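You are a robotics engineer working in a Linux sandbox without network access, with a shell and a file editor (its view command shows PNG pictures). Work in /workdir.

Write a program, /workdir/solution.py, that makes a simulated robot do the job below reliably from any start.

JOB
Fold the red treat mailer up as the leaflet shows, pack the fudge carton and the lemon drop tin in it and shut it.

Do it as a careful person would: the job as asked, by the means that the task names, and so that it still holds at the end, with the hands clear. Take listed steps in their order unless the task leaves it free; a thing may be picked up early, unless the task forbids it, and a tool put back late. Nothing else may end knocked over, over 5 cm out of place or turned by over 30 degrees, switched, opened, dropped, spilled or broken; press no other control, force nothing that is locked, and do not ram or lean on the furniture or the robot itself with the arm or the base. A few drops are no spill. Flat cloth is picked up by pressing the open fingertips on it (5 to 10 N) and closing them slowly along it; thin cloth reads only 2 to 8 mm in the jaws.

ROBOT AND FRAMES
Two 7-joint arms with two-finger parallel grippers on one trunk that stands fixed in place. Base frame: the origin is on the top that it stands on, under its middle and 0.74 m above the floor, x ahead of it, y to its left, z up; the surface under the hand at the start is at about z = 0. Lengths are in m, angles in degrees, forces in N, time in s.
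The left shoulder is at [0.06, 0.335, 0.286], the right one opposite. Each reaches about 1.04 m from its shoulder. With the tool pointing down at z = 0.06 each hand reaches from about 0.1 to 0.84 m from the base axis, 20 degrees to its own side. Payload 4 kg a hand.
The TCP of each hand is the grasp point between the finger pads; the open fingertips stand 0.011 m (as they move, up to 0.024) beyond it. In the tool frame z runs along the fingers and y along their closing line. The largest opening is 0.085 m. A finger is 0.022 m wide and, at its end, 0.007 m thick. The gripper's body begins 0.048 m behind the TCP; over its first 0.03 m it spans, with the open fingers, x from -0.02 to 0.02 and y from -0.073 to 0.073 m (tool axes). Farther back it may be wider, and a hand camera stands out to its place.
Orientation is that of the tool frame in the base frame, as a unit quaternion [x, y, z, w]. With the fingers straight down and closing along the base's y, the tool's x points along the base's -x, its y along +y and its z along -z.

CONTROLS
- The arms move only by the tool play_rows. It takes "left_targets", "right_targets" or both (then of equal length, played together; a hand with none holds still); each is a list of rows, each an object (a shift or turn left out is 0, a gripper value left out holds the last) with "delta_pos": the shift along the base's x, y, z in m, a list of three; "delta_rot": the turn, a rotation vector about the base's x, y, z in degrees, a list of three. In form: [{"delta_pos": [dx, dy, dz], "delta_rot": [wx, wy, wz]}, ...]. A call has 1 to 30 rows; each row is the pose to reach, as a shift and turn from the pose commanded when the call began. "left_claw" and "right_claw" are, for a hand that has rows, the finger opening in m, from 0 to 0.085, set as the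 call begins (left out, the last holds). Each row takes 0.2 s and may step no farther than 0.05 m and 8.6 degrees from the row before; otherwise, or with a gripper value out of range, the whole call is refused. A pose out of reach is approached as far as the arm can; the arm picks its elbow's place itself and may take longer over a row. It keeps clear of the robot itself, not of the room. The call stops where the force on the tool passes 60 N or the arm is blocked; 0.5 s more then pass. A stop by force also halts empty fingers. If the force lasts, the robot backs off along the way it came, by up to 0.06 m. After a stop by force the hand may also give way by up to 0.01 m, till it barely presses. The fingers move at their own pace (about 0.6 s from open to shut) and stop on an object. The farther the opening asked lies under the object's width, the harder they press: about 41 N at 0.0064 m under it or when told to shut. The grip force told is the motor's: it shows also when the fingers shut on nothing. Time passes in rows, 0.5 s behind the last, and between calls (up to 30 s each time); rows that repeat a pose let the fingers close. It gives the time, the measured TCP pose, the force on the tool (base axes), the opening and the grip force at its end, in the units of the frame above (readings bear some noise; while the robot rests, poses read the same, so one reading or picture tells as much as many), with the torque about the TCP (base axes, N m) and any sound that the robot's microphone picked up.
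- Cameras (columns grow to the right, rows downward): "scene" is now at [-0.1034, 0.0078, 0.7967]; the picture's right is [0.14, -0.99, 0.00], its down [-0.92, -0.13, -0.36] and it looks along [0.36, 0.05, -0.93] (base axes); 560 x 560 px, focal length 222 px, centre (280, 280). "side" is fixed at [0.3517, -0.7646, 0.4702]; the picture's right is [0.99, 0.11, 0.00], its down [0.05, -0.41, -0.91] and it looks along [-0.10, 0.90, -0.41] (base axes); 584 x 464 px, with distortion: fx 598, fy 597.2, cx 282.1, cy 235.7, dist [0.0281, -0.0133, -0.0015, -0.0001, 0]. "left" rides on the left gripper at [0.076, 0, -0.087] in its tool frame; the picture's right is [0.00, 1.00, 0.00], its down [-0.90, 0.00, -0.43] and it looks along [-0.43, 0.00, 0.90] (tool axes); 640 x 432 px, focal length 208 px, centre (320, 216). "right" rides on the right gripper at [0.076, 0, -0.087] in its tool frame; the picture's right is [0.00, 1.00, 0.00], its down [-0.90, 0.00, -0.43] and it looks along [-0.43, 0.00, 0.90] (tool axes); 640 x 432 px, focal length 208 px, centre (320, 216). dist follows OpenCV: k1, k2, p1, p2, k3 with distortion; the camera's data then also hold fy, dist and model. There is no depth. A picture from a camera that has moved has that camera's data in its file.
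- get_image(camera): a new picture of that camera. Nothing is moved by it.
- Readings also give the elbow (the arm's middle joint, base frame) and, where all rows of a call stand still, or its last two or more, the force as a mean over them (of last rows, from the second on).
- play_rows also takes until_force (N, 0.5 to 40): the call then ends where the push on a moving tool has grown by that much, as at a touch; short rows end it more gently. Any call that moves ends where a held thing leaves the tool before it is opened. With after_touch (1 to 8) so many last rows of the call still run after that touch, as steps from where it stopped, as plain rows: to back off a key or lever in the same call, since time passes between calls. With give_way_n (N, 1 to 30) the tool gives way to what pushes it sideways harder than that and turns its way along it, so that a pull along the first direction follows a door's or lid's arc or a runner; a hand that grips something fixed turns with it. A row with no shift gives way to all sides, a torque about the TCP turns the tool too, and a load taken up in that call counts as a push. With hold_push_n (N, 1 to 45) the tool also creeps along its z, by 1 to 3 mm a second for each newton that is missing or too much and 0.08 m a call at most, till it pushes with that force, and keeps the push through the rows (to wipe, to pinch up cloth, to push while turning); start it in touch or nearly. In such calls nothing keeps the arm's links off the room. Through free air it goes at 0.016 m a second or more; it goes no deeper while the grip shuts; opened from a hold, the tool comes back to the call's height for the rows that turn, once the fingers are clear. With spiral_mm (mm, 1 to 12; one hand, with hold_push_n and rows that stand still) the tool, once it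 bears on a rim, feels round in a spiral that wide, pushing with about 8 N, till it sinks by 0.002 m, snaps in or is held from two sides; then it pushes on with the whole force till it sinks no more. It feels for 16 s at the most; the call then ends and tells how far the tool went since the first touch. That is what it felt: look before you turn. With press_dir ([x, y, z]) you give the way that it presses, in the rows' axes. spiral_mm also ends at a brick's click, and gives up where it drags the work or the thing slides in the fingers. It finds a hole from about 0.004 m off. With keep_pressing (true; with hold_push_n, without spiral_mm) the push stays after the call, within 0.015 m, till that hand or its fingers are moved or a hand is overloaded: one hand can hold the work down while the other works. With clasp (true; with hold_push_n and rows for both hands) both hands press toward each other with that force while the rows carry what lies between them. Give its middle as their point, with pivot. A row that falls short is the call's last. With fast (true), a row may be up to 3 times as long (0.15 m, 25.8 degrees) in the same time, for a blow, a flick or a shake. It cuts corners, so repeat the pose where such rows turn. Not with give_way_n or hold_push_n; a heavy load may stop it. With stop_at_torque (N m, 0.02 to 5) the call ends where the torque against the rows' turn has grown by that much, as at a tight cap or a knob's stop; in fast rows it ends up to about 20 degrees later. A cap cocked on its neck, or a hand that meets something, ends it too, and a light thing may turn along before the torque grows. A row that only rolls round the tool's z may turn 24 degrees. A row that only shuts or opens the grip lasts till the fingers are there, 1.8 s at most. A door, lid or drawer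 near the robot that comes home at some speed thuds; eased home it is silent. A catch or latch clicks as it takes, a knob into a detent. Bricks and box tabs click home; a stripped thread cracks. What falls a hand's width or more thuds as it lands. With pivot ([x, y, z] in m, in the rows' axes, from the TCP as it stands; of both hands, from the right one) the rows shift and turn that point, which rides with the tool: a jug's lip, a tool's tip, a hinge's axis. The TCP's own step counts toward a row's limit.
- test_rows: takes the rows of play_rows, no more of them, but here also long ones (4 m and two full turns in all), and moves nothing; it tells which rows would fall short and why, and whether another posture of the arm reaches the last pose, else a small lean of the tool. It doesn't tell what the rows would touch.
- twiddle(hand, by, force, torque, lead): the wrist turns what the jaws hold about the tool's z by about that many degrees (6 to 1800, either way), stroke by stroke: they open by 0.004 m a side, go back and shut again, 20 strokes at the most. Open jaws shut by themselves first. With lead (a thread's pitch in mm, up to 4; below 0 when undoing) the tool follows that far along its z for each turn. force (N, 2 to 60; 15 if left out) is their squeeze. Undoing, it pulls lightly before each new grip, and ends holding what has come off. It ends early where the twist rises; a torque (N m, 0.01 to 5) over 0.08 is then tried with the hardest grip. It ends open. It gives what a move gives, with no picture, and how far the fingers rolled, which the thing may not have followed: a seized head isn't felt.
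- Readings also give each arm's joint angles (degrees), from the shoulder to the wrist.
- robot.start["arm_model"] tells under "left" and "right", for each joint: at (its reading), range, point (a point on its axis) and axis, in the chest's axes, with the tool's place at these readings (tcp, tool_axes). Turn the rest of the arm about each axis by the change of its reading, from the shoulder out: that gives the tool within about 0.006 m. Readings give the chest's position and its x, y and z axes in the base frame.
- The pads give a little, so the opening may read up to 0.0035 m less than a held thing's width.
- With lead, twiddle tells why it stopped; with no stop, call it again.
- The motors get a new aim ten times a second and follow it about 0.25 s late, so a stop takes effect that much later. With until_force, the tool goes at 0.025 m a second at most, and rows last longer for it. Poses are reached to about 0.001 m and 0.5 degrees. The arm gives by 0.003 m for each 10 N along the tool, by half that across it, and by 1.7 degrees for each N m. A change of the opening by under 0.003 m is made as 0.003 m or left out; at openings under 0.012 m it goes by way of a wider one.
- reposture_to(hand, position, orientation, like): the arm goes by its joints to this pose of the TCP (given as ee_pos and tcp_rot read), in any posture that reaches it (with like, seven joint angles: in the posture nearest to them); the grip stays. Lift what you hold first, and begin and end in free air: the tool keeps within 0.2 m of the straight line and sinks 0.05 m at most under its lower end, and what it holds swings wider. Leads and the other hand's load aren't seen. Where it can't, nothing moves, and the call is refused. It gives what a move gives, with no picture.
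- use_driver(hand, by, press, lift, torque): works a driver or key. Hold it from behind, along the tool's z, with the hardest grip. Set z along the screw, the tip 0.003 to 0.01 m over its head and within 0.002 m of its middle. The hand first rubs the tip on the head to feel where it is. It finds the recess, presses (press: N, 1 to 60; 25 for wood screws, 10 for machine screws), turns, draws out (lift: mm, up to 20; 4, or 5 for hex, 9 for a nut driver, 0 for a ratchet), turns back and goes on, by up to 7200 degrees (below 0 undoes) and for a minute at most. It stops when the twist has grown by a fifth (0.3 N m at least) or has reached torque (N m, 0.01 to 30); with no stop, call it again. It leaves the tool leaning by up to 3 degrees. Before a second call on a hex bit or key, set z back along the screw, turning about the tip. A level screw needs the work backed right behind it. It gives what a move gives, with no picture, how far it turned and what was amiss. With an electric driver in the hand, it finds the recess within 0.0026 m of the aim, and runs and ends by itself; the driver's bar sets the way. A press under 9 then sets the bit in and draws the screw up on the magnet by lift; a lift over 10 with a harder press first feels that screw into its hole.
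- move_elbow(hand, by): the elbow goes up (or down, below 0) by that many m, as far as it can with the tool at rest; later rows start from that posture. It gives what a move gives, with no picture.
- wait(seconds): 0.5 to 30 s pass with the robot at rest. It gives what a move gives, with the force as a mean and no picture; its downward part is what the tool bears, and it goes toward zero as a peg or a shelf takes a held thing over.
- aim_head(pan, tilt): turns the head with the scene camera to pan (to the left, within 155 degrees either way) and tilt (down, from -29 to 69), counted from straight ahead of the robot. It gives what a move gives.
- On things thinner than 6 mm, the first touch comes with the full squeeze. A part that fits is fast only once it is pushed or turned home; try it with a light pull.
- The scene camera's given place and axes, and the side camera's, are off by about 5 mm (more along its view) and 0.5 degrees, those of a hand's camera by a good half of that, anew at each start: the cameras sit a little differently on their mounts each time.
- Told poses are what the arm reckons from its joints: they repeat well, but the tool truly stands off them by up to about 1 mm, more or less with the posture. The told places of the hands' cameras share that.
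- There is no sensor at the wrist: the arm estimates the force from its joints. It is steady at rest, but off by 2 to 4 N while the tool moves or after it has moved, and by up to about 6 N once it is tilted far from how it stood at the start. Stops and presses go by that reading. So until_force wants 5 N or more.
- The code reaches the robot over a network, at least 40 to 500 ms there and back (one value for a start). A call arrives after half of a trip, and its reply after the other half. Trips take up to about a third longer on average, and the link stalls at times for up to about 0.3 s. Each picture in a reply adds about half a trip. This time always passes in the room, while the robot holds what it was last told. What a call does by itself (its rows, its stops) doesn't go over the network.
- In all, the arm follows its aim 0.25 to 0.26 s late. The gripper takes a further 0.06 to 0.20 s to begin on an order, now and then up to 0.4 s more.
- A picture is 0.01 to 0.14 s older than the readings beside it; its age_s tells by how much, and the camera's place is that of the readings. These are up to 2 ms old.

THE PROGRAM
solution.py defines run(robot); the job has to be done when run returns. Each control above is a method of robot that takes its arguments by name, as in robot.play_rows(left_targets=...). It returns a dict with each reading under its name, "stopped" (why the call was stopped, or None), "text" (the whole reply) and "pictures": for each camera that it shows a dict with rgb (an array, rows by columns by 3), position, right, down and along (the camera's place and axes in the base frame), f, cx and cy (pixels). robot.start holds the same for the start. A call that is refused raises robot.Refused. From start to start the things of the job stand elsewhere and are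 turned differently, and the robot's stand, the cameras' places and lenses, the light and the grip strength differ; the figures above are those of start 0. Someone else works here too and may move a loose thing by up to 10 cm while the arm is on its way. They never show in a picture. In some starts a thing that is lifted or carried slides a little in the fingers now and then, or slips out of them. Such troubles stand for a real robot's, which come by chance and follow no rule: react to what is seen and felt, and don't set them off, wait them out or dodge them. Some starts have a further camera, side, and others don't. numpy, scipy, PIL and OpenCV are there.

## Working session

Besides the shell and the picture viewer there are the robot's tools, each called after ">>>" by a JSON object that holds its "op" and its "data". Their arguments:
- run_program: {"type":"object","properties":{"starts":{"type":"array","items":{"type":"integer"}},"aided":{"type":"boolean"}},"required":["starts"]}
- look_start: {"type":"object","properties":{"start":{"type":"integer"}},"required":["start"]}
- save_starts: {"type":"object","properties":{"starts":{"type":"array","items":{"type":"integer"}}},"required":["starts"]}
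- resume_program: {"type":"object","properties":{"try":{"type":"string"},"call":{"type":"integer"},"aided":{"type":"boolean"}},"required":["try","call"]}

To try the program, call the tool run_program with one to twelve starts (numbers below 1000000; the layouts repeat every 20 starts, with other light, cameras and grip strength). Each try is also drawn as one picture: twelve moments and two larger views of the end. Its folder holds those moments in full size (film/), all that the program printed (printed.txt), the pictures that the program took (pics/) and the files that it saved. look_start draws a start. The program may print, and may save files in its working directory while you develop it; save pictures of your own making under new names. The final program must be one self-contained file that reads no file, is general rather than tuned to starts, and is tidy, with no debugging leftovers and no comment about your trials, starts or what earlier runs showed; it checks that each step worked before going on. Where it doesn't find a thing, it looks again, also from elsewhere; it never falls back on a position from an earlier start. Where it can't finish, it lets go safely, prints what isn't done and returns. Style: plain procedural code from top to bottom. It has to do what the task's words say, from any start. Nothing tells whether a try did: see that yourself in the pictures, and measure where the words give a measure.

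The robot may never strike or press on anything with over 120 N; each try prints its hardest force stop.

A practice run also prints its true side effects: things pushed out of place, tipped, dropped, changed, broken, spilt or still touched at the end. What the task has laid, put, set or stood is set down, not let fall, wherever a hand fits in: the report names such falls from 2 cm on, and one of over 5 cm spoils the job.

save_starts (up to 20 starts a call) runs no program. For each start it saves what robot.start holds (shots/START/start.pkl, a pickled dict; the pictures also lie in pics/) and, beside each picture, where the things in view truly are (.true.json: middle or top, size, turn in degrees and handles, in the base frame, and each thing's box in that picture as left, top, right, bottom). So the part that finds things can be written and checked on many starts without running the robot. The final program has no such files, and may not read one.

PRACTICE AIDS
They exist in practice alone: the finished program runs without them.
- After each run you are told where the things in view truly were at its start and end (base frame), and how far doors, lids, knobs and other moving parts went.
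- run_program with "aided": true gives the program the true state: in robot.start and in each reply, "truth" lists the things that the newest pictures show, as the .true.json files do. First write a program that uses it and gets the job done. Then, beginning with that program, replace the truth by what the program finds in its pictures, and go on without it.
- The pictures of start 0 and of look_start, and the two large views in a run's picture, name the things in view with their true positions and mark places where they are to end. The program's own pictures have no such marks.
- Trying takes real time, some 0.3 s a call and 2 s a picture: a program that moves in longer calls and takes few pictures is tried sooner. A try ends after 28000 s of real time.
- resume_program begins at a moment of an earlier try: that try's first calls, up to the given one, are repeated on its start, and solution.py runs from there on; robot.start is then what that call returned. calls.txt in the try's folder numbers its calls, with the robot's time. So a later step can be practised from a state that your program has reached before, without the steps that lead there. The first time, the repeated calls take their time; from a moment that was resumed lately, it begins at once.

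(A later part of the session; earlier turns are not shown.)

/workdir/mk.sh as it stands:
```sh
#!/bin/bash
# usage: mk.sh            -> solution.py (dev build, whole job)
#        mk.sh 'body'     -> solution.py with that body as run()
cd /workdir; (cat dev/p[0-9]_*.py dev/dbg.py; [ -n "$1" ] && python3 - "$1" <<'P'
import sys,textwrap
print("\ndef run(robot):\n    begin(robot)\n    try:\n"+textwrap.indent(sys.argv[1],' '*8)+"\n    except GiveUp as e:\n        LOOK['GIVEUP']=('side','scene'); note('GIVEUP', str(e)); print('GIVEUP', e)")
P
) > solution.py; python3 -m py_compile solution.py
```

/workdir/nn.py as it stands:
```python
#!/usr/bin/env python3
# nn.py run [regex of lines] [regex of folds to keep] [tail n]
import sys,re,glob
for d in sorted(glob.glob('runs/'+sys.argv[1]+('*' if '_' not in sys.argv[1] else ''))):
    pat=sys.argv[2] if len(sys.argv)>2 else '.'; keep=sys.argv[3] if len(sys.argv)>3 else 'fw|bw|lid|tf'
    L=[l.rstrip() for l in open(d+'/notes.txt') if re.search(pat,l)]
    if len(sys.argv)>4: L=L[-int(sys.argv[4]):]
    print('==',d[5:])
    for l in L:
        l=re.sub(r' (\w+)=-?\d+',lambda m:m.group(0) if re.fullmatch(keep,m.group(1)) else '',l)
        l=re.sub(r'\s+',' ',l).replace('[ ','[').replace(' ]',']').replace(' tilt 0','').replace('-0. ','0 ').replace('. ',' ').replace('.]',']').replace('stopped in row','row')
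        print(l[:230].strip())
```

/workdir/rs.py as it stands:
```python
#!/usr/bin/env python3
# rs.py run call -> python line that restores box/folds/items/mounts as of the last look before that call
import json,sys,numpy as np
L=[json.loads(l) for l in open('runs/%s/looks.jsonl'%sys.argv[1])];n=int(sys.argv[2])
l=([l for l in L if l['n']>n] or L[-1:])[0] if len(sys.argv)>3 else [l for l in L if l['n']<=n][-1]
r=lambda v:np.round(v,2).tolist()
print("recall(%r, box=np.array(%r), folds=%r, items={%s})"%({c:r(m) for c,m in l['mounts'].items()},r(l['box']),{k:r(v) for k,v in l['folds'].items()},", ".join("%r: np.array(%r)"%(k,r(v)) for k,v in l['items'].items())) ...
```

>>> {"op": "resume_program", "data": {"try": "083_start303", "call": 299, "aided": true}}

```text
start 303: the program ran to its end; ended at 632 s after 131 calls; force stops 0; side effects: treat box lid is still touched; treat box right dust is still touched; picture: runs/085_start303/film.png
truly, at the start (base frame, m): red treat mailer middle [0.322, 0.154, 0.002], turned 83.0 degrees; fudge carton middle [0.222, -0.066, 0.009], turned -23.0 degrees; red treat mailer inside top [0.318, 0.154, 0.003], turned 83.0 degrees; lemon drop tin middle [0.216, -0.198, 0.009], turned 118.0 degrees; red treat mailer right front ear middle [0.415, 0.255, 0.002], turned to -0.0 degrees (shut 90.0, open 0.0); red treat mailer front wall middle [0.402, 0.144, 0.002], turned to 0.0 degrees (shut 90.0, open 0.0); red treat mailer right outer wall middle [0.337, 0.275, 0.002], turned to -0.0 degrees (shut 90.0, open 0.0); red treat mailer right wall top middle [0.342, 0.307, 0.002], turned to -0.0 degrees (shut 90.0, open 0.0); mailer leaflet middle [0.658, 0.115, 0.133], turned -82.0 degrees; red treat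 mailer left front ear middle [0.387, 0.032, 0.002], turned to -0.0 degrees (shut 90.0, open 0.0); red treat mailer right inner wall middle [0.345, 0.338, 0.002], turned to -0.0 degrees (shut 90.0, open 0.0); red treat mailer left inner wall middle [0.299, -0.031, 0.002], turned to -0.0 degrees (shut 90.0, open 0.0); red treat mailer right back ear middle [0.258, 0.275, 0.002], turned to 0.0 degrees (shut 90.0, open 0.0); red treat mailer back wall middle [0.242, 0.164, 0.002], turned to -0.0 degrees (shut 90.0, open 0.0); red treat mailer left wall top middle [0.303, 0.0, 0.002], turned to -0.0 degrees (shut 90.0, open 0.0); red treat mailer left outer wall middle [0.307, 0.032, 0.002], turned to -0.0 degrees (shut 90.0, open 0.0)
truly, at the end (base frame, m): red treat mailer middle [0.447, -0.112, 0.002], turned 66.0 degrees; fudge carton middle [0.409, -0.129, 0.013], turned -114.0 degrees; red treat mailer inside top [0.444, -0.111, 0.004], turned 66.0 degrees; lemon drop tin middle [0.462, -0.071, 0.012], turned -16.0 degrees; red treat mailer right lid wing middle [0.443, 0.002, 0.111], turned to 0.2 degrees (shut 90.0, open 0.0); red treat mailer lid middle [0.401, -0.092, 0.111], turned to -1.8 degrees (shut 90.0, open 0.0); red treat mailer tuck flap middle [0.413, -0.097, 0.183], turned to 29.8 degrees (shut 90.0, open 0.0); red treat mailer left lid wing middle [0.36, -0.187, 0.111], turned to 0.1 degrees (shut 90.0, open 0.0); red treat mailer right wall top middle [0.484, -0.03, 0.06], turned to 92.1 degrees (shut 90.0, open 0.0); red treat mailer left wall top middle [0.412, -0.195, 0.06], turned to 93.6 degrees (shut 90.0, open 0.0); red treat mailer right back ear middle [0.458, -0.018, 0.03], turned to 89.4 degrees (shut 90.0, open 0.0); red treat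 mailer left outer wall middle [0.41, -0.198, 0.032], turned to 89.5 degrees (shut 90.0, open 0.0); red treat mailer right inner wall middle [0.483, -0.033, 0.032], turned to 87.1 degrees (shut 90.0, open 0.0); red treat mailer right outer wall middle [0.485, -0.027, 0.032], turned to 89.5 degrees (shut 90.0, open 0.0); red treat mailer left inner wall middle [0.413, -0.192, 0.032], turned to 85.7 degrees (shut 90.0, open 0.0); red treat mailer back wall middle [0.401, -0.092, 0.032], turned to 90.6 degrees (shut 90.0, open 0.0)
truly, parts that move: red treat mailer right front ear turns from 90 (shut) to 0 (open) degrees: -0 at the start, -0 to 89.4 on the way, 89.4 at the end; red treat mailer front wall turns from 90 (shut) to 0 (open) degrees: 0 at the start, 0 to 90.7 on the way, 90.3 at the end; red treat mailer right outer wall turns from 90 (shut) to 0 (open) degrees: -0 at the start, -0 to 89.5 on the way, 89.5 at the end; red treat mailer right wall top turns from 90 (shut) to 0 (open) degrees: -0 at the start, -0 to 92.9 on the way, 92.1 at the end; red treat mailer left front ear turns from 90 (shut) to 0 (open) degrees: -0 at the start, -0 to 89.5 on the way, 89.4 at the end; red treat mailer right inner wall turns from 90 (shut) to 0 (open) degrees: -0 at the start, -0 to 87.1 on the way, 87.1 at the end; red treat mailer left inner wall turns from 90 (shut) to 0 (open) degrees: -0 at the start, -0 to 85.7 on the way, 85.7 at the end; red treat mailer right back ear turns from 90 (shut) to 0 (open) degrees: 0 at the start, 0 to 89.4 on the way, 89.4 at the end
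```

```bash
cd /workdir && python3 nn.py 085 '@|near packed|in box|dragged|GIVE|items|swept' 'zz' | cut -c1-150 | head -44
```

```text
== 085_start303
475 #22 @dropped carton | off -0.5 -11.8 0.8 tilt 21 f(-53 42 z49 a-18)
483 #26 swept R d[0.1 -0.1 -0.7] z88.6 F[-1 0 -1] | off -0.7 2.6 0.8 f(-53 28 z42 a0)
487 #28 swept R d[0.2 0 -0.1] z89.2 F[-1 1 0] | off -1.6 2.1 0.8 f(-35 29 z12 a0)
489 #30 swept R d[-0.1 -0.5 -0.4] z45.9 F[0 0 -2] | off -1.6 2.1 0.8 f(-35 29 z12 a0)
493 #37 near packed carton 64.9 [53.7] [1.7 -1.2 0.1] [2.4 0.5 2.4]
493 #37 near packed tin 2.8 [16.7] [51.7 270.8 -0] [47.9 274.4 -0]
493 #37 in box [-35.4 26.9 2.3]
504 #42 dragged [8.4 0] R d[-0.7 -1.2 0.3] z48.6 F[-1 -3 4] | off 0.5 -8.9 0.9 tilt 6 f(-31 30 z14 a0)
512 #49 near packed carton 71.4 [61] [3.5 0 0] [1.8 1.7 1.1]
512 #49 near packed tin 1.8 [0] [85.5 204 -0] [85.5 204 -0]
512 #49 in box [-30.9 28.9 1.1]
524 #55 dragged [3.9 0] R d[-0.5 -2.1 0.6] z46.5 F[-4 -2 6] | off 2.9 -7.5 2.0 tilt 2 f(-30 30 z13 a0)
531 #62 near packed carton 73.2 [61] [1.9 -0.4 -0] [1.5 1 1.6]
531 #62 near packed tin 1.6 [0] [88.9 205.6 -0] [88.9 205.6 -0]
531 #62 in box [-30.2 28 1.6]
540 #67 dragged [3.2 0] R d[-1 -1.1 0.6] z50.8 F[0 0 1] | off -0.7 -8.6 1.0 tilt 9 f(-30 31 z15 a0)
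548 #74 near packed carton 70.5 [71.4] [1.5 -0.8 0.1] [1.9 1.4 -0.4]
548 #74 near packed tin 2.0 [22.2] [56 268.2 -0] [50.5 271.5 -0]
548 #74 in box [-29.1 27.7 -0.5]
566 #85 @dropped tin | off -1.2 -11.4 -0.1 tilt 16 f(-30 31 z18 a0) l(-30 8 z39 a77)
576 #90 swept R d[0.7 0.7 -0.2] z89.1 F[0 2 0] | off -1.0 0.6 -0.1 f(-30 28 z12 a0) l(-31 -7 z22 a80)
579 #92 swept R d[0.6 0.8 0] z89.3 F[-1 0 -1] | off -2.0 0.2 -0.1 f(-29 29 z12 a0) l(-30 -7 z22 a80)
582 #94 swept R d[0.7 0.3 -0.2] z46.1 F[1 0 2] | off -1.0 0.6 -0.1 f(-30 28 z12 a0) l(-31 -7 z22 a80)
586 #101 near packed carton 41.7 [47.6] [1.3 -1.2 0.3] [2.9 -0.2 0.9]
586 #101 near packed tin 73.9 [63.9] [-3.2 1.3 -0] [-2.9 0.6 -0]
586 #101 in box [-29.6 26.2 0.6] [-32 -3.5 -0.1]
601 #107 dragged [81.5 3.5] R d[-2.2 0.6 -1.4] z54.9 F[-2 0 -2] | off -2.1 -1.1 -0.3 tilt 4 f(-30 30 z14 a0) l(35 0 z25 a-88)
609 #115 near packed carton 66.8 [63.6] [1.7 -1 -0.7] [1.6 0.7 -3.5]
609 #115 near packed tin 81.8 [52.8] [0.2 1.5 0] [0.5 1.6 0]
609 #115 in box [-29.7 28 -2.7] [38.2 0.1 -0.1]
620 #120 dragged [11.3 0] R d[-0.4 0.5 -0.3] z53.5 F[-2 0 0] | off -1.7 -4.9 -0.3 tilt 10 f(-30 30 z16 a0) l(44 5 z20 a-82)
627 #127 near packed carton 62.4 [68.3] [-0.4 0.1 0.3] [1.1 1.4 3.1]
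627 #127 near packed tin 87.2 [100] [1.6 -0.4 0] [1 -0.2 0]
627 #127 in box [-30.3 28.8 2.8] [42.6 3 0.1]
632 #131 @packed | off -1.2 1.2 -0.3 tilt 1 f(-31 28 z13 a0) l(44 3 z12 a-82)
```

```bash
cd /workdir && ls -la && ls dev && cat drop.sh && cat final.py | head -80
```

```text
total 6716
drwxr-xr-x  15 agent agent    4096 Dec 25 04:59 .
drwxr-xr-x  22 root  root     4096 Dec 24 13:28 ..
drwxr-xr-x   2 agent agent    4096 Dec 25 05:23 __pycache__
-rw-r--r--   1 agent agent 4466713 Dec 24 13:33 all.png
-rw-r--r--   1 agent agent     409 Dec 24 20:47 all.sh
-rw-r--r--   1 agent agent     374 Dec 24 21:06 body.txt
drwxr-xr-x   2 agent agent    4096 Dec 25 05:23 dev
drwxr-xr-x   2 agent agent    4096 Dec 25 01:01 dev_backup_0110
drwxr-xr-x   2 agent agent    4096 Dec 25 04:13 dev_backup_0420
drwxr-xr-x   2 agent agent    4096 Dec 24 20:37 dev_backup_2030
drwxr-xr-x   2 agent agent    4096 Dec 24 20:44 dev_backup_2045
drwxr-xr-x   2 agent agent    4096 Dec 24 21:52 dev_backup_2150
drwxr-xr-x   2 agent agent    4096 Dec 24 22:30 dev_backup_2235
drwxr-xr-x   2 agent agent    4096 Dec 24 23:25 dev_backup_2340
-rwxr-xr-x   1 agent agent     638 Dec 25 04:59 drop.sh
-rw-r--r--   1 agent agent     928 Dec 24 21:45 ear_var.py
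-rw-r--r--   1 agent agent     480 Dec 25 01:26 final.py
-rw-r--r--   1 agent agent   68250 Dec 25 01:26 final_v1.py
-rw-r--r--   1 agent agent   68427 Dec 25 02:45 final_v2.py
-rw-r--r--   1 agent agent     369 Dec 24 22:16 lf.py
-rwxr-xr-x   1 agent agent     501 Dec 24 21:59 mk.sh
-rw-r--r--   1 agent agent     760 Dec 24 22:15 nn.py
drwxr-xr-x   2 agent agent    4096 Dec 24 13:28 pics
-rw-r--r--   1 agent agent     599 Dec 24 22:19 rs.py
drwxr-xr-x 147 agent agent    4096 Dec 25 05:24 runs
drwxr-xr-x  22 agent agent    4096 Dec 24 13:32 shots
-rw-r--r--   1 agent agent   80916 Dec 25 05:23 solution.py
drwxr-xr-x   3 agent agent    4096 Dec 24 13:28 start0
-rw-r--r--   1 agent agent     620 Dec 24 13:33 summ.py
-rw-r--r--   1 agent agent     454 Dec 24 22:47 t.py
-rw-r--r--   1 agent agent    1014 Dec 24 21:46 t10.py
-rw-r--r--   1 agent agent    1554 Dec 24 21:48 t11.py
-rw-r--r--   1 agent agent     853 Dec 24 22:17 t12.py
-rw-r--r--   1 agent agent    1045 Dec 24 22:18 t13.py
-rw-r--r--   1 agent agent    1234 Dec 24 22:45 t14.py
-rw-r--r--   1 agent agent     835 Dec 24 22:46 t15.py
-rw-r--r--   1 agent agent     256 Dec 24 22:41 t16.py
-rw-r--r--   1 agent agent     324 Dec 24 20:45 t2.py
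-rw-r--r--   1 agent agent     559 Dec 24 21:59 t3.py
-rw-r--r--   1 agent agent     547 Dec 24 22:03 t4.py
-rw-r--r--   1 agent agent    1472 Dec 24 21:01 t5.py
-rw-r--r--   1 agent agent     802 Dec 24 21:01 t6.py
-rw-r--r--   1 agent agent     234 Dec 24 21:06 t7.py
-rw-r--r--   1 agent agent     689 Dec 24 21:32 t8.py
-rw-r--r--   1 agent agent    1036 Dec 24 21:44 t9.py
-rw-r--r--   1 agent agent 1145669 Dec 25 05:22 v.png
-rw-r--r--   1 agent agent  856402 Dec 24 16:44 v1.png
-rw-r--r--   1 agent agent     931 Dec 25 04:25 x.py
curled.pkl
curled2.pkl
dbg.py
e1.py
e2.py
e3.py
ears.pkl
g.py
lib.py
lid.pkl
mock.py
mont.py
ortho.py
p0_core.py
p1_arm.py
p2_see.py
p3_items.py
p4_place.py
p5_fold.py
p6_shut.py
p7_run.py
packed.pkl
roll1.pkl
s13.pkl
s2.pkl
sides.pkl
sim.py
t_glue.py
top.py
tucked.pkl
vis.py
walls.pkl
wing1.pkl
winged.pkl
#!/bin/bash
# drop.sh 'carton list' 'tin list' [tail]
./mk.sh "$(python3 rs.py 083_start303 299 x)
state['shift']=np.array([30.,-60,0]); ONLY[0]='^(lid|tf)\$'
DROPS={'carton':$1,'tin':$2}; set_down0=set_down
def dropping(hand,name,way,pose):
    if not DROPS[name]: return set_down0(hand,name,way,pose)
    x=DROPS[name].pop(0); a,b=way[2],way[3]; p=a+(b-a)*(160-x)/np.linalg.norm((b-a)[:3])
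    carry(hand,way[:3]+[p]); go(hand,[p],jaws=WIDTHS[name]+6,pause=.4)
    state['items'][name]=p[:3]*(1,1,0)+(0,0,p[3]); watch('dropped '+name); return False
globals().update(set_down=dropping)
locate('lid'); pack_items(-1); watch('packed')
$3"
#!/usr/bin/env python3
# builds the tidy solution.py from dev/p*.py
import glob,re
s=''.join(open(f).read() for f in sorted(glob.glob('dev/p[0-9]_*.py')))
s=''.join(l for l in s.splitlines(True) if not re.match(r'\s*(note\w*|watch)\(',l))
s=re.sub(r'\n{4,}','\n\n\n',s)
open('solution.py','w').write(s)
compile(s,'solution.py','exec')
assert not re.search(r'\b(note\w*|watch|err|say|item_error|truth)\(',s)
print(len(s.splitlines()),'lines, longest',max(map(len,s.splitlines())))
```

```bash
cd /workdir && cp final_v2.py solution.py && diff -r dev dev_backup_0420 | head -200
```

```text
diff -r dev/dbg.py dev_backup_0420/dbg.py
87c87
< LOOK = {k: ('scene',) for k in ('GIVEUP', 'lowered', 'straight', 'guided', 'entered', 'home', 'dragged', 'swept')}; ONLY = ['.']; ELB = [0]; TAG = [""]; RECENT = []; CALLS = [0]
---
> LOOK = {k: ('scene',) for k in ('GIVEUP', 'lowered', 'straight', 'guided', 'entered', 'home', 'dragged')}; ONLY = ['.']; ELB = [0]; TAG = [""]; RECENT = []; CALLS = [0]
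diff -r dev/p3_items.py dev_backup_0420/p3_items.py
114,117c114,117
<     for side in (1, -1):
<         if bare_share(view, -side) < 0.4:
<             return side, np.array([30.0, 60.0 * side, 0.0])
<     return 1 if sum(place[1] for place in state["items"].values()) > 100 else -1, np.zeros(3)
---
>     if bare_share(view, -1) < 0.4:
>         return 1, np.array([30.0, 60.0, 0.0])
>     left = sum(place[1] for place in state["items"].values()) > 100 and bare_share(view, 1) > 0.4
>     return 1 if left else -1, np.zeros(3)
diff -r dev/p5_fold.py dev_backup_0420/p5_fold.py
252,253c252
<     farthest_across = -175.0
<     fly({"left": over("left", wall_grip(1, max(-60, farthest_across - state["box"][1]), 250), 265)})
---
>     fly({"left": over("left", wall_grip(1, -60, 250), 265)})
diff -r dev/p6_shut.py dev_backup_0420/p6_shut.py
9,20d8
< def sweep_rim(side):
<     """Push an item that has fallen onto that end's wall off it, and its raised end down to the floor."""
<     hand = hand_at(side)
<     way = [side_pose(side, x, z, 0, 22, y=15) for x, z in ((135, 115), (135, 67), (66, 67), (66, 24))]
<     fly({hand: over(hand, way[0], 150)}, jaws={hand: 0})
<     move_lid(-side, 89.5, 90)
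<     for pose in way[1:]:
<         go(hand, [pose], 25.0, until_force=10)
<         note("swept", err(hand))
<     fly({hand: [raised(state["pose"][hand], 80)]})
< 
< 
33,34c21
<         if not set_down(hand, name, [raised(state["pose"][hand], 30)] + way[:-1], way[-1]) and hemmed_in(name):
<             sweep_rim(side)
---
>         set_down(hand, name, [raised(state["pose"][hand], 30)] + way[:-1], way[-1])
```

```bash
cd /workdir && cat dev/p0_core.py dev/p1_arm.py
```

```text
"""Fold the red treat mailer up, pack the fudge carton and the lemon drop tin in it and shut it.

The order is the leaflet's: front and back wall up, ears in, side walls up and rolled over the ears until their
tabs click, items in, the lid's wings and tuck flap in, lid shut. Card springs back, so each crease is bent well
past its angle and then checked in the pictures. Lengths are in mm, angles in degrees and forces in N.
"""
import re

import numpy as np
import cv2
from scipy.optimize import least_squares
from scipy.spatial.transform import Rotation

# ---------------------------------------------------------------- moving the hands
# A hand pose is [x, y, z, turn, lean_x, lean_y] in the base frame: the TCP, the compass direction of the
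# camera side of the hand, and how far the wrist leans toward +x and +y.

HANDS = ("left", "right")
TURN_FROM = {"left": -225.0, "right": -135.0}   # the wrist's travel spans a full turn from here
FINGERS_DOWN = Rotation.from_euler("x", 180, degrees=True)
CARD = 3.1
SHOULDERS = {"left": np.array([60.0, 335.0, 286.0]), "right": np.array([60.0, -335.0, 286.0])}

state = {}


class GiveUp(Exception):
    """A step could not be brought about."""


def hand_at(side):
    """The hand that belongs to that side: +1 is the robot's left and the box's +x end."""
    return HANDS[side < 0]


def unit(angle):
    return np.array([np.cos(np.radians(angle)), np.sin(np.radians(angle))])


def turned(points, angle):
    c, s = unit(angle)
    return np.asarray(points, float) @ np.array([[c, s], [-s, c]])


def wrap(angle):
    return (angle + 180.0) % 360.0 - 180.0


def orientation(pose):
    lean = Rotation.from_rotvec([-pose[5], pose[4], 0.0], degrees=True)
    return lean * Rotation.from_euler("z", pose[3], degrees=True) * FINGERS_DOWN


def tip_length(opening):
    """How far the fingertips stand beyond the TCP."""
    return np.sqrt(57.5 ** 2 - (opening / 2 - 5.7) ** 2) - 33.2


def pose_from(position, rot, near):
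    """The pose with this position and orientation whose turn lies nearest to 'near'."""
    tail = rot.apply([0, 0, -1.0])
    lean = tail[:2] / max(np.hypot(*tail[:2]), 1e-9) * np.degrees(np.arccos(np.clip(tail[2], -1, 1)))
    side = (Rotation.from_rotvec([lean[1], -lean[0], 0.0], degrees=True) * rot).apply([1.0, 0, 0])
    return np.r_[position, near + wrap(np.degrees(np.arctan2(side[1], side[0])) - near), lean]


def measured(hand):
    reading = state["reading"]
    roll = reading[hand + "_joint angles"][6] * (-1 if hand == "left" else 1)
    return pose_from(1000 * np.array(reading[hand + "_ee_pos"]), Rotation.from_quat(reading[hand + "_tcp_rot"]),
                     state["pose"][hand][3] if hand in state["pose"] else roll)


def force(hand):
    return np.array(state["reading"][hand + "_force"], float)


def opening(hand):
    return 1000 * state["reading"][hand + "_gripper_width"]


def at(hand, tip, turn, lean=(0, 0), jaws=0.0, nose=(0, 0), frame=None):
    """Pose that puts the fingertips' middle, or the point 'nose' (tool x, y) beside it, at 'tip' of a frame."""
    x, y, yaw = state["box"] if frame is None else frame
    pose = np.zeros(6)
    pose[3] = TURN_FROM[hand] + (turn + yaw - TURN_FROM[hand]) % 360
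    pose[4:] = turned(lean, yaw)
    pose[:3] = np.r_[turned(tip[:2], yaw) + (x, y), tip[2]] - orientation(pose).apply([*nose, tip_length(jaws)])
    return pose


def raised(pose, by):
    return pose + np.array([0, 0, by, 0, 0, 0])


def in_rows(start, way, speed, count=None):
    """Even steps along the waypoints: 'speed' mm a second at the most, and within a row's turn."""
    knots = np.array([start, *way])
    steps = np.diff(knots, axis=0)
    spin = np.hypot(steps[:, 4], steps[:, 5]) + np.abs(steps[:, 3])
    length = np.maximum(np.linalg.norm(steps[:, :3], axis=1) / (0.2 * speed), spin / 8.2)
    if count is None:
        cuts = np.maximum(np.ceil(length - 1e-6), 1).astype(int)
        return [a + step * (i + 1) / n for a, step, n in zip(knots, steps, cuts) for i in range(n)]
    along = np.r_[0, np.cumsum(length + 1e-6)]
    return [np.array([np.interp(t, along, column) for column in knots.T])
            for t in np.linspace(0, along[-1], count + 1)[1:]]


def play(rows, jaws, carrying=False, **options):
    """Play the hands' rows, 30 to a call; False if the robot stopped them."""
    claws = {hand + "_claw": float(width) / 1000 for hand, width in jaws.items() if width is not None}
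    while any(rows.values()):
        count = max(len(in_rows(state["pose"][hand], poses[:1], 240.0)) for hand, poses in rows.items())
        rows = {hand: in_rows(state["pose"][hand], poses[:1], 240.0, count) + poses[1:] for hand, poses in rows.items()}
        targets = {}
        for hand, poses in rows.items():
            start = state["pose"][hand]
            back = orientation(start).inv()
            targets[hand + "_targets"] = [
                {"delta_pos": ((pose[:3] - start[:3]) / 1000).tolist(),
                 "delta_rot": (orientation(pose) * back).as_rotvec(degrees=True).tolist()} for pose in poses[:30]]
            state["pose"][hand] = poses[:30][-1]
        state["reading"] = state["robot"].play_rows(**targets, **claws, **options)
        stopped, claws = state["reading"]["stopped"], {}
        state["clicks"] += "click" in state["reading"]["text"]
        if not stopped:
            # A hand that fell short of its row goes on from where it got to.
            state["pose"].update({hand: measured(hand) for hand in rows if np.linalg.norm(
                (measured(hand) - state["pose"][hand])[:3]) > 5 + np.linalg.norm(force(hand)) / 1.5})
            rows = {hand: poses[30:] for hand, poses in rows.items()}
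            continue
        # A stop leaves both hands where they stand, without any push.
        wanted, state["pose"] = state["pose"], {hand: measured(hand) for hand in HANDS}
        if carrying or "left the tool" not in stopped:
            return False
        # The robot takes card that both fingers only touched for a load: go on from where it stopped.
        row = re.search(r"row (\d+)", stopped)
        row = min(int(row.group(1)) if row else 30, len(poses[:30])) - 1
        rows = {hand: rows[hand][row:] if hand in rows else [wanted[hand]] * len(poses[row:]) for hand in HANDS}
    return True


def go(hand, way, speed=200.0, jaws=None, pause=0.0, **options):
    """Move one hand along waypoints, then stay there for 'pause' seconds."""
    rows = in_rows(state["pose"][hand], way, speed)
    done = play({hand: rows + rows[-1:] * int(round(pause / 0.2))}, {hand: jaws}, **options)
    if not done and "until_force" not in options:
        raise GiveUp("the %s hand was stopped: %s" % (hand, state["reading"]["stopped"]))
    return done


def together(rows, jaws=None):
    """Play rows for one or both hands; the hand with fewer waits for the other."""
    count = max(len(poses) for poses in rows.values())
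    if not play({hand: poses + poses[-1:] * (count - len(poses)) for hand, poses in rows.items()}, jaws or {}):
        raise GiveUp("a hand was stopped on its way: %s" % state["reading"]["stopped"])


def fly(ways, speed=220.0, jaws=None):
    """Move one or both hands along waypoints that end in free air, and make sure they got there."""
    together({hand: in_rows(state["pose"][hand], way, speed) for hand, way in ways.items()}, jaws)
    for hand, way in ways.items():
        for attempt in range(3):
            off = measured(hand) - way[-1]
            if np.linalg.norm(off[:3]) < 2.0 and np.abs(off[3:]).max() < 1.5:
                break
            if attempt == 2:
                raise GiveUp("the %s hand does not get to its place" % hand)
            state["pose"][hand] = measured(hand)
            go(hand, way[-1:], 100.0)


def set_jaws(hand, width, pause=0.4):
    go(hand, [state["pose"][hand]], jaws=width, pause=pause)


def over(hand, pose, height):
    """Waypoints up to a height, across, and down to the pose."""
    here = state["pose"][hand]
    up, across = raised(here, max(height - here[2], 0)), raised(pose, max(height - pose[2], 0))
    return [up, across, pose]


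def press(hand, pose, newtons=25.0):
    """Lower the fingertips onto the card at this pose until the arm's give bears on it with about that force."""
    before = force(hand)[2]
    depth = 1.5 + 0.3 * newtons
    go(hand, [raised(pose, 3), pose, raised(pose, -depth)], 60.0)
    for attempt in range(3):
        missing = newtons - (force(hand)[2] - before)
        if missing < 0.25 * newtons:
            return True
        depth += min(0.3 * missing, 4.0)
        go(hand, [raised(pose, -depth)], 30.0)
    return False



# ---------------------------------------------------------------- keeping the elbows in

def arm_at(hand, joints):
    """TCP, tool orientation and elbow for these joint angles, from the robot's own arm model."""
    model, start = state["arms"][hand], state["reading"]
    rot, shift, elbow = Rotation.from_matrix(np.array(start["chest axes"]).T), np.array(start["chest position"]), None
    for index, (angle, zero, point, axis) in enumerate(zip(joints, model["at"], model["point"], model["axis"])):
        place = rot.apply(point) + shift
        if index == 3:
            elbow = place
        rot = rot * Rotation.from_rotvec(np.array(axis) * (angle - zero), degrees=True)
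        shift = place - rot.apply(point)
    tool = rot * Rotation.from_matrix(np.array(model["tool_axes"]).T)
    return 1000 * (rot.apply(model["tcp"]) + shift), tool, 1000 * elbow


def set_elbow(hand, out, pose=None):
    """Swing the elbow until it stands 'out' mm from the robot's middle, and the hand through free air to a pose."""
    pose = state["pose"][hand] = state["pose"][hand] if pose is None else pose
    goal = orientation(pose)

    def misses(joints):
        tcp, tool, elbow = arm_at(hand, joints)
        return np.r_[tcp - pose[:3], 300 * (tool * goal.inv()).as_rotvec(),
                     0.1 * (elbow[1] - (out if hand == "left" else -out))]
    low, high = np.array(state["arms"][hand]["range"]).T + [[4.0], [-4.0]]
    low[[1, 5]] = 5.0
    fits = [least_squares(misses, (60, 25, 60, 115, -40, 60, roll), bounds=(low, high), max_nfev=25)
            for roll in (-90, 90)]
    joints = min(fits, key=lambda fit: fit.cost).x
    state["reading"] = state["robot"].reposture_to(hand=hand, position=(pose[:3] / 1000).tolist(),
                                                   orientation=goal.as_quat().tolist(), like=joints.tolist())
```

```bash
cd /workdir && cat dev/p4_place.py dev/p6_shut.py dev/p7_run.py
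```

```text
# ---------------------------------------------------------------- bringing the flat blank into place

WALLS_POSE = np.array([285.0, -105.0, 0.0])     # lid to the left: front and back wall face the two arms
SIDES_POSE = np.array([415.0, 0.0, 90.0])       # lid toward the robot: each arm faces one end
TURNING_SPOT = np.array([280.0, 0.0])           # the blank can make a full turn about here
ROBOT_FEET = np.array([[0.0, 0.0], [55.0, 0.0], [60.0, 330.0], [60.0, -330.0]])
# Pairs of inside corners of the blank's outline: a fingertip in each, and it cannot get away.
CAGES = [np.array(pair) for side in (1.0, -1.0) for pair in (
    [(137 * side, 53), (-137 * side, -53)], [(82 * side, 202), (-137 * side, -53)])]


def room_for(hand, poses):
    """Least margin to the robot's feet, the elbow's fold and the wrist's stops, up to the first pose without any."""
    margins = []
    for pose in poses:
        parts = pose[:3] + orientation(pose).apply([(0, 0, -60), (0, 55, -60), (0, -55, -60), (85, 0, -100),
                                                    (-25, 0, -100), (0, 0, -310)])
        margin = min(np.linalg.norm(parts[:5, None, :2] - ROBOT_FEET, axis=2).min() - 72,
                     np.linalg.norm(parts[5] - SHOULDERS[hand]) - 258, 150 - abs(pose[3] - TURN_FROM[hand] - 180))
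        if margin < 0:
            break
        margins.append(margin)
    return np.array(margins)


def blank_way(start):
    """Poses of the blank on its way: clear of the robot's feet, round, and on to where the walls are folded."""
    start = np.r_[start[:2], wrap(start[2])]
    turning = np.linspace(start[2], 0, int(abs(start[2]) / 6) + 2) if abs(start[2]) > 12 else []
    outline = np.vstack([panel[1] for panel in PANELS.values()])
    knots = [np.r_[TURNING_SPOT - (turned(outline, yaw).min(0) + turned(outline, yaw).max(0)) / 2, yaw] + state["shift"]
             for yaw in turning]
    knots = [start, *knots, WALLS_POSE + state["shift"]]
    if knots[1][0] > start[0] + 10:
        knots.insert(1, np.r_[knots[1][0], start[1:]])
    way = [start]
    for a, b in zip(knots, knots[1:]):
        count = int(max(np.linalg.norm(b[:2] - a[:2]) / 22, abs(b[2] - a[2]) / 6)) + 1
        way += [a + (b - a) * (i + 1) / count for i in range(count)]
    return way


def nook_pose(hand, grip, box, gap=0.0, z=0.0):
    """Shut fingers leaning into an inside corner of the blank, 'gap' clear of both its edges."""
    corner, quarter, lean = grip
    out = np.sign(corner)
    nose = -np.round([out @ unit(quarter), out @ unit(quarter - 90)]) * (11, 7)
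    pose = at(hand, (*(corner + out * (gap + 0.5)), z), quarter, -out * lean, nose=nose, frame=box)
    pose[3] = quarter + box[2]
    return pose


def best_cage(way):
    """The pair of corners, and the hands' turns in them, that takes the blank farthest along its way."""
    options = []
    for pair in CAGES + [pair[::-1] for pair in CAGES]:
        across = np.degrees(np.arctan2(*(pair[0] - pair[1])[::-1]))
        usable = way[:np.argmin([abs(wrap(box[2] + across - 90)) < 82 for box in way] + [False])]
        if len(usable) < 2:
            continue
        best = {}
        for hand, corner in zip(HANDS, pair):
            scores = []
            first = int(round((TURN_FROM[hand] - way[0][2]) / 90)) * 90
            for quarter in range(first, first + 361, 90):
                # Leaning far along the jaws' line, the fingers' backs would rest on the card.
                for lean, cost in (((9, 9), 0), ((20, 1), 100), ((1, 10), 100)):
                    grip = corner, quarter, lean[::-1] if quarter % 180 else lean
                    margins = room_for(hand, (nook_pose(hand, grip, box) for box in usable))
                    scores.append((len(margins), np.minimum(margins, 60).sum() / max(len(margins), 1) - cost, grip))
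            best[hand] = max(scores, key=lambda score: score[:2])
        options.append((min(best[hand][0] for hand in HANDS), sum(best[hand][1] for hand in HANDS),
                        {hand: best[hand][2] for hand in HANDS}))
    reach, _, grips = max(options, key=lambda option: option[:2], default=(0, 0, None))
    if reach < 2:
        raise GiveUp("the hands cannot get at the blank's corners")
    return way[:reach], grips


def shove_blank():
    """Cage the blank between two fingertips on the table and take it as far along its way as they can."""
    way, grips = best_cage(blank_way(state["box"]))

    def both(box, gap, z):
        return {hand: nook_pose(hand, grips[hand], box, gap, z) for hand in HANDS}
    fly({hand: over(hand, pose, 90) for hand, pose in both(way[0], 10, 15).items()}, jaws=dict.fromkeys(HANDS, 0))
    if locate() > 7:
        return
    note("cage", len(way), str({h: (*g[0].astype(int).tolist(), *g[1:]) for h, g in grips.items()}), way[-1])
    steps = [both(way[0], 10, z) for z in (7, 1, -1.2)] + [both(way[0], gap, -1.2) for gap in (6, 2, 1)]
    steps += [both(box, 1, -1.2) for box in way[1:]] + [both(way[-1], gap, -1.2) for gap in (1, 0.5, 0.5, 4, 6)]
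    steps += [both(way[-1], 6, z) for z in (10, 50)]
    together({hand: [step[hand] for step in steps] for hand in HANDS})
    state["box"] = way[-1]
    note("shoved", err())
    fly({hand: [pose] for hand, pose in both(way[-1], 6, 70).items()})


def place_blank():
    """Shove the blank until it lies where its walls can be folded."""
    for attempt in range(8):
        locate()
        off = state["box"] - WALLS_POSE - state["shift"]
        if np.hypot(*off[:2]) < 12 and abs(wrap(off[2])) < 4:
            state["box"][2] = wrap(state["box"][2])
            for hand in HANDS:
                set_elbow(hand, 275, lookout(hand))
            return
        shove_blank()
    raise GiveUp("the blank does not come to its place")


# ---------------------------------------------------------------- packing

# Where each item is to lie along the box, toward the packing hand's end, and the marks it has to keep between.
BERTHS = {"carton": (27.0, -23.5, 77.5), "tin": (-49.5, -77.5, -16.0)}


def sweep_rim(side):
    """Push an item that has fallen onto that end's wall off it, and its raised end down to the floor."""
    hand = hand_at(side)
    way = [side_pose(side, x, z, 0, 22, y=15) for x, z in ((135, 115), (135, 67), (66, 67), (66, 24))]
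    fly({hand: over(hand, way[0], 150)}, jaws={hand: 0})
    move_lid(-side, 89.5, 90)
    for pose in way[1:]:
        go(hand, [pose], 25.0, until_force=10)
        note("swept", err(hand))
    fly({hand: [raised(state["pose"][hand], 80)]})


def put_in(side, name):
    """That end's hand fetches an item and sets it down in the box, while the other bends the lid out of its way."""
    hand, x = hand_at(side), side * BERTHS[name][0]
    while hemmed_in(name):
        if side * (state["box"] - state["shift"])[1] < -60:
            raise GiveUp("the %s lies too near the box to be picked up" % name)
        slide_box(-side, state["box"] - state["shift"] - (0, 60 * side, 0))
    move_lid(-side, 89.5, 64, 1)
    pitch = pick(hand, name)
    if pitch is not None:
        way = [at(hand, (along, 1, z), 90 - 90 * side, (pitch * side, 0), jaws=WIDTHS[name])
               for along, z in ((175 * side, 40), (160 * side, 108), (x, 108), (x, 30), (x, 8 + pitch / 5))]
        if not set_down(hand, name, [raised(state["pose"][hand], 30)] + way[:-1], way[-1]) and hemmed_in(name):
            sweep_rim(side)


def items_in_box(side):
    """From above, the places of the items that lie in the box, in its frame."""
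    hand = hand_at(side)
    fly({hand: over(hand, at(hand, (15 * side, -30, 160), -90), 184)})
    move_lid(-side, 89.5, 90)
    locate()
    view, = look(hand)
    seen = {name: item_near(view, "packed " + name, state["box"], 62) for name in BERTHS}
    places = {name: seen_from_box(place) for name, place in seen.items() if place is not None}
    note("in box", *places.values())
    return {name: place for name, place in places.items() if (np.abs(place[:2]) < (84, 48)).all()}


def out_of_berth(side, name, place):
    """How far an item at this place reaches into the other's berth or under the lid's flaps to come."""
    along, across = ((place[:2] + turned(ITEMS[name][0], place[2])) * (side, 1)).T
    return max(BERTHS[name][1] - along.min(), along.max() - BERTHS[name][2], -43 - across.min())


def drag_item(side, name, place):
    """Shift an item in the box to its berth by pressing the fingertips on its top."""
    hand, give = hand_at(side), 2.0
    shift = np.array([side * BERTHS[name][0] - place[0], max(-place[1], 0)])

    def on_top(z):
        return at(hand, (place[0], np.clip(place[1] - 5, -15, 4), z), 90 - 90 * side)
    move_lid(-side, 89.5, 64, 1)
    fly({hand: [on_top(150), on_top(70)]}, jaws={hand: 0})
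    go(hand, [on_top(12)], 25.0, until_force=8)
    start = raised(state["pose"][hand], -2.5)
    end = start + np.r_[turned(shift * (1 + give / np.linalg.norm(shift)), state["box"][2]), 0, 0, 0, 0]
    go(hand, [start, end], 15.0, pause=0.4)
    note("dragged", shift, err(hand))
    fly({hand: [raised(end, 50)]}, 60.0)


def pack_items(side):
    hand, places, tried = hand_at(side), {}, set()
    hold_lid(-side, 89.5, 90)
    fly({hand: [outside(side, -20, 100, 0, 170)]})
    slide_box(-side, SIDES_POSE + (0, 50 * side, 25 * side))
    for attempt in range(14):
        astray = {name: out_of_berth(side, name, place) - 0.25 * attempt for name, place in places.items()}
        missing = [name for name in BERTHS if name not in places]
        if max(astray.values(), default=0) > 0:
            name = max(astray, key=astray.get)
            drag_item(side, name, places[name])
        elif missing:
            if missing[0] in tried:
                find_items(missing[:1], [hand])
            tried.add(missing[0])
            put_in(side, missing[0])
        else:
            fly({hand: over(hand, outside(side, -20, 100, 10, 170), 150)})
            return
        places = items_in_box(side)
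    raise GiveUp("the items do not come to lie flat in the box")


# ---------------------------------------------------------------- the lid's wings

LID_HINGE = np.array([51.4, 59.6])


def wing_pose(side, angle, clear=0.0):
    """Shut fingers on the outer face of a lid wing that is folded by this angle."""
    lean = (np.interp(angle, [30, 110], [35, 50]) * side, np.interp(angle, [0, 110], [0, -22]))
    along, normal = np.r_[unit(-angle) * (side, 1), 0], np.r_[unit(90 - angle) * (side, 1), 0]
    facing = orientation([0, 0, 0, 90 - 90 * side, *lean]).inv().apply(normal)
    thick = max(np.abs(facing[:2]) @ (11, 7), np.abs(facing[:2]) @ (10, 12) + 6.5 * facing[2])
    spot = np.interp(angle, [40, 100, 150], [36, 27, 32]) * along + (thick + CARD / 2 + clear) * normal
    return at(hand_at(side), spot + (82.0 * side, 51.4, 103), 90 - 90 * side, lean)


def fold_wing(side):
    """Sweep the wing round, well past square, so that it springs back to square; the other hand holds the lid."""
    hand, name = hand_at(side), "wing" + MARKS[side]
    for attempt in range(3):
        move_lid(-side, 89.5, 90, 4)
        fly({hand: [outside(side, 30, 106, 30, 165), outside(side, 78, 106, 30, 165), wing_pose(side, 0, 16)]},
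            jaws={hand: 0})
        go(hand, [wing_pose(side, angle) for angle in np.linspace(0, 162, 14)], 70.0, pause=3.0)
        note("wing", err(hand))
        fly({hand: [wing_pose(side, 130), wing_pose(side, 105), wing_pose(side, 80, 8),
                    outside(side, 20, 106, 30, 165)]}, 150.0)
        move_lid(-side, 89.5, 90)
        if measure_fold(name, look("scene"), (0, 30, 90)) == 90:
            return
        locate()
    raise GiveUp("a wing of the lid does not stay folded in")


def straighten_tuck(side):
    """Push the tuck flap upright, out of the way of a grip on the lid from above."""
    hand = hand_at(side)
    way = [at(hand, (15 * side, *(LID_HINGE + (-9, 99.7) + 36 * unit(angle))), 90 - 90 * side, (20 * side, -35))
           for angle in (180, 150, 120, 100, 82)]
    fly({hand: [outside(side, -35, 165, 25, 150), way[0]]})
    go(hand, way, 60.0, pause=1.0)
    fly({hand: way[2::-2]})
    state["folds"]["tuck"] = 25
    note("straight")


def fold_wings(side):
    slide_box(-side, SIDES_POSE + (0, -20 * side, 0))
    fold_wing(side)
    straighten_tuck(side)
    hold_lid(side, 89.5, 90, TOP)
    let_lid_go(-side)
    slide_box(side, SIDES_POSE + (0, 20 * side, 0))
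    fold_wing(-side)


# ---------------------------------------------------------------- shutting

def tuck_pose(hand, lid, fold, reach):
    """Shut fingers on the tuck flap, 'reach' from its crease; the lid stands at 90 and is shut at 180."""
    spot = LID_HINGE + 99.7 * unit(lid) + CARD / 2 * unit(lid + fold - 90) + reach * unit(lid + fold)
    return at(hand, (0, *spot), -90, (0, -np.interp(fold, [30, 100], [28, 42])), nose=(-11, 0))


def hinge_pose(side, lean, away=0.0):
    """Shut fingers against the back wall; as the hand rocks forward, its knuckle takes the lid down."""
    y = np.interp(lean, [0, 30], [52.5, 54.0]) + away + 21 * np.tan(np.radians(max(-lean, 0)))
    tip = np.array([y, 40.0]) - 6.5 * unit(90 - lean)
    return at(hand_at(side), (0, *tip), 90 - 90 * side, (0, lean), nose=(0, 11.8 * side))


def press_lid_home(hand):
    """Press on the lid's front edge until the flaps have settled, and draw the hand back."""
    pose = at(hand, (0, -47, 60.5), -90)
    if go(hand, [raised(pose, 3)], 25.0, until_force=20) and press(hand, pose, 12):
        go(hand, [state["pose"][hand]], pause=6.0)
    note("home", err())
    fly({hand: [at(hand, (0, -47, 110), -90), at(hand, (0, -140, 190), -90), lookout(hand)]})


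def lower_lid(side):
    """That end's hand backs the box and lowers the lid while the other guides the tuck flap in."""
    back, front = hand_at(side), hand_at(-side)

    def before(y, z, lean=42):
        return at(front, (0, y, z), -90, (0, -lean), nose=(-11, 0))
    fly({back: [at(back, (50 * side, 150, 215), 90 - 90 * side, (10 * side, 25)), raised(hinge_pose(side, 38, 45), 50),
                hinge_pose(side, 38, 12)],
         front: [before(-130, 200, 20), before(-95, 80), before(-66, 44)]}, jaws={back: 0, front: 0})
    together({back: [hinge_pose(side, 38, away) for away in (8, 4, 0)],
              front: [before(y, 44) for y in (-62, -58, -54)]})
    note("backed", err())
    go(back, [hinge_pose(side, lean) for lean in (28, 18, 8, 0, -6, -13)], 50.0)
    note("lowered", err())

    # The tuck flap is bent under until its edge hangs inside the front wall, and then goes down with the lid.
    way = [tuck_pose(front, 142, fold, 40) for fold in (10, 30, 50, 65, 80, 95, 108, 120)]
    fly({front: [before(-100, 60), before(-115, 150, 30), raised(way[0], 15)]})
    go(front, way, 50.0)
    note("guided", err())
    steps = (-17, 146, 120, 37), (-21, 150, 119, 33), (-25, 154, 117, 27), (-28, 157, 114, 23), (-28, 157, 114, 23)
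    together({back: [hinge_pose(side, step[0]) for step in steps],
              front: [tuck_pose(front, *step[1:]) for step in steps]})
    note("entered", err())

    fly({front: [before(-62, 80), before(-66, 112), before(-40, 114)]}, 120.0)
    go(front, [before(-36, 98)], 40.0)
    together({front: in_rows(state["pose"][front], [before(-37, 88, 30), at(front, (0, -47, 72), -90)], 100.0, 10),
              back: [hinge_pose(side, lean) for lean in np.linspace(-26, 20, 10)]})
    press_lid_home(front)
    fly({back: [hinge_pose(side, 20, 20), at(back, (0, 150, 170), 90 - 90 * side, (0, 10)), lookout(back)]})


def shut_lid(side):
    """Turn the box so that one arm is behind it and one before it, and shut it."""
    fly({hand_at(-side): [outside(-side, 0, 235, 0, 160)]})
    slide_box(side, np.array([395.0, 15 * side, 90 - 90 * side]))
    move_lid(side, 89.5, 97)
    let_lid_go(side)
    state["folds"].update(lid=0, tuck=20)
    for attempt in range(4):
        if state["folds"]["lid"] < 65:
            locate("lid", "tuck")
            lower_lid(side)
        else:
            locate("lid")
            fly({hand_at(-side): [at(hand_at(-side), (0, -47, 110), -90)]})
            press_lid_home(hand_at(-side))
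        state["folds"].update(tuck=90)
        if measure_fold("lid", angles=range(0, 96, 3)) >= 86:
            return
        state["folds"].update(tuck=90 if state["folds"]["lid"] >= 65 else 60)
    raise GiveUp("the lid does not stay shut")


# ---------------------------------------------------------------- the job

def let_go():
    """Set down an item that is still held, open the fingers a little and draw both hands back."""
    state["pose"] = {hand: measured(hand) for hand in HANDS}
    for hand in sorted(HANDS, key=holds_card):
        try:
            if opening(hand) > 30 and state["reading"][hand + "_grasp_force"] > 18:
                carry(hand, [raised(state["pose"][hand], 10 - state["pose"][hand][2])], 25.0, until_force=7)
            set_jaws(hand, min(opening(hand) + 12, 85))
            back = state["pose"][hand] + np.r_[orientation(state["pose"][hand]).apply([0, 0, -70]), 0, 0, 0]
            go(hand, [back, raised(back, max(250 - back[2], 0))], 80.0)
        except (GiveUp, state["robot"].Refused) as trouble:
            print("The %s hand could not be drawn back: %s" % (hand, trouble))


def run(robot):
    state.update(robot=robot, reading=robot.start, arms=robot.start["arm_model"], pose={}, clicks=0, shift=np.zeros(3),
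                 folds={}, items={}, grips={}, mounts={camera: np.zeros(6) for camera in ("scene", *HANDS)})
    state["pose"] = {hand: measured(hand) for hand in HANDS}
    note_begin(robot)
    to_do = ["folding the mailer up", "packing the carton and the tin", "shutting the lid"]
    try:
        view = survey()
        find_items(WIDTHS)
        side, state["shift"] = choose_side(view)
        note("side", side, state["shift"], bare_share(view, -1) * 100, bare_share(view, 1) * 100)
        park_items(side)
        place_blank()
        fold_front_wall()
        fold_back_wall()
        turn_box()
        fold_all_ears()
        fold_sides()
        del to_do[0]
        pack_items(side)
        del to_do[0]
        fold_wings(side)
        shut_lid(side)
        print("The mailer is folded, packed and shut.")
    except (GiveUp, robot.Refused) as trouble:
        note("GIVEUP", str(trouble))
        let_go()
        print("Stopped because %s. Not done: %s." % (trouble, ", ".join(to_do)))
```

```bash
cd /workdir && ./drop.sh '[95]' '[85]' && tail -15 solution.py && cat nn.py
```

```text
    begin(robot)
    try:
        recall({'scene': [-0.24, 3.79, 1.12, -0.62, 0.01, -0.11], 'left': [-0.14, 1.84, 2.49, -0.13, 0.03, -0.2], 'right': [0.86, 0.1, 1.94, -0.05, 0.12, 0.01]}, box=np.array([443.64, -28.82, 89.82]), folds={'front': 87, 'front ear+': 85, 'front ear-': 85, 'tuck': 30, 'back': 89.5, 'back ear-': 85, 'back ear+': 85, 'lid': 0, 'floor': 0, 'top-': 94, 'inner-': 86, 'outer-': 90, 'top+': 94, 'inner+': 86, 'outer+': 90}, items={'carton': np.array([437.5, -362.5, 0.0]), 'tin': np.array([332.5, -357.5, 0.0])})
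        state['shift']=np.array([30.,-60,0]); ONLY[0]='^(lid|tf)$'
        DROPS={'carton':[95],'tin':[85]}; set_down0=set_down
        def dropping(hand,name,way,pose):
            if not DROPS[name]: return set_down0(hand,name,way,pose)
            x=DROPS[name].pop(0); a,b=way[2],way[3]; p=a+(b-a)*(160-x)/np.linalg.norm((b-a)[:3])
            carry(hand,way[:3]+[p]); go(hand,[p],jaws=WIDTHS[name]+6,pause=.4)
            state['items'][name]=p[:3]*(1,1,0)+(0,0,p[3]); watch('dropped '+name); return False
        globals().update(set_down=dropping)
        locate('lid'); pack_items(-1); watch('packed')

    except GiveUp as e:
        LOOK['GIVEUP']=('side','scene'); note('GIVEUP', str(e)); print('GIVEUP', e)
#!/usr/bin/env python3
# nn.py run [regex of lines] [regex of folds to keep] [tail n]
import sys,re,glob
for d in sorted(glob.glob('runs/'+sys.argv[1]+('*' if '_' not in sys.argv[1] else ''))):
    pat=sys.argv[2] if len(sys.argv)>2 else '.'; keep=sys.argv[3] if len(sys.argv)>3 else 'fw|bw|lid|tf'
    L=[l.rstrip() for l in open(d+'/notes.txt') if re.search(pat,l)]
    if len(sys.argv)>4: L=L[-int(sys.argv[4]):]
    print('==',d[5:])
    for l in L:
        l=re.sub(r' (\w+)=-?\d+',lambda m:m.group(0) if re.fullmatch(keep,m.group(1)) else '',l)
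        l=re.sub(r'\s+',' ',l).replace('[ ','[').replace(' ]',']').replace(' tilt 0','').replace('-0. ','0 ').replace('. ',' ').replace('.]',']').replace('stopped in row','row')
        print(l[:230].strip())
```

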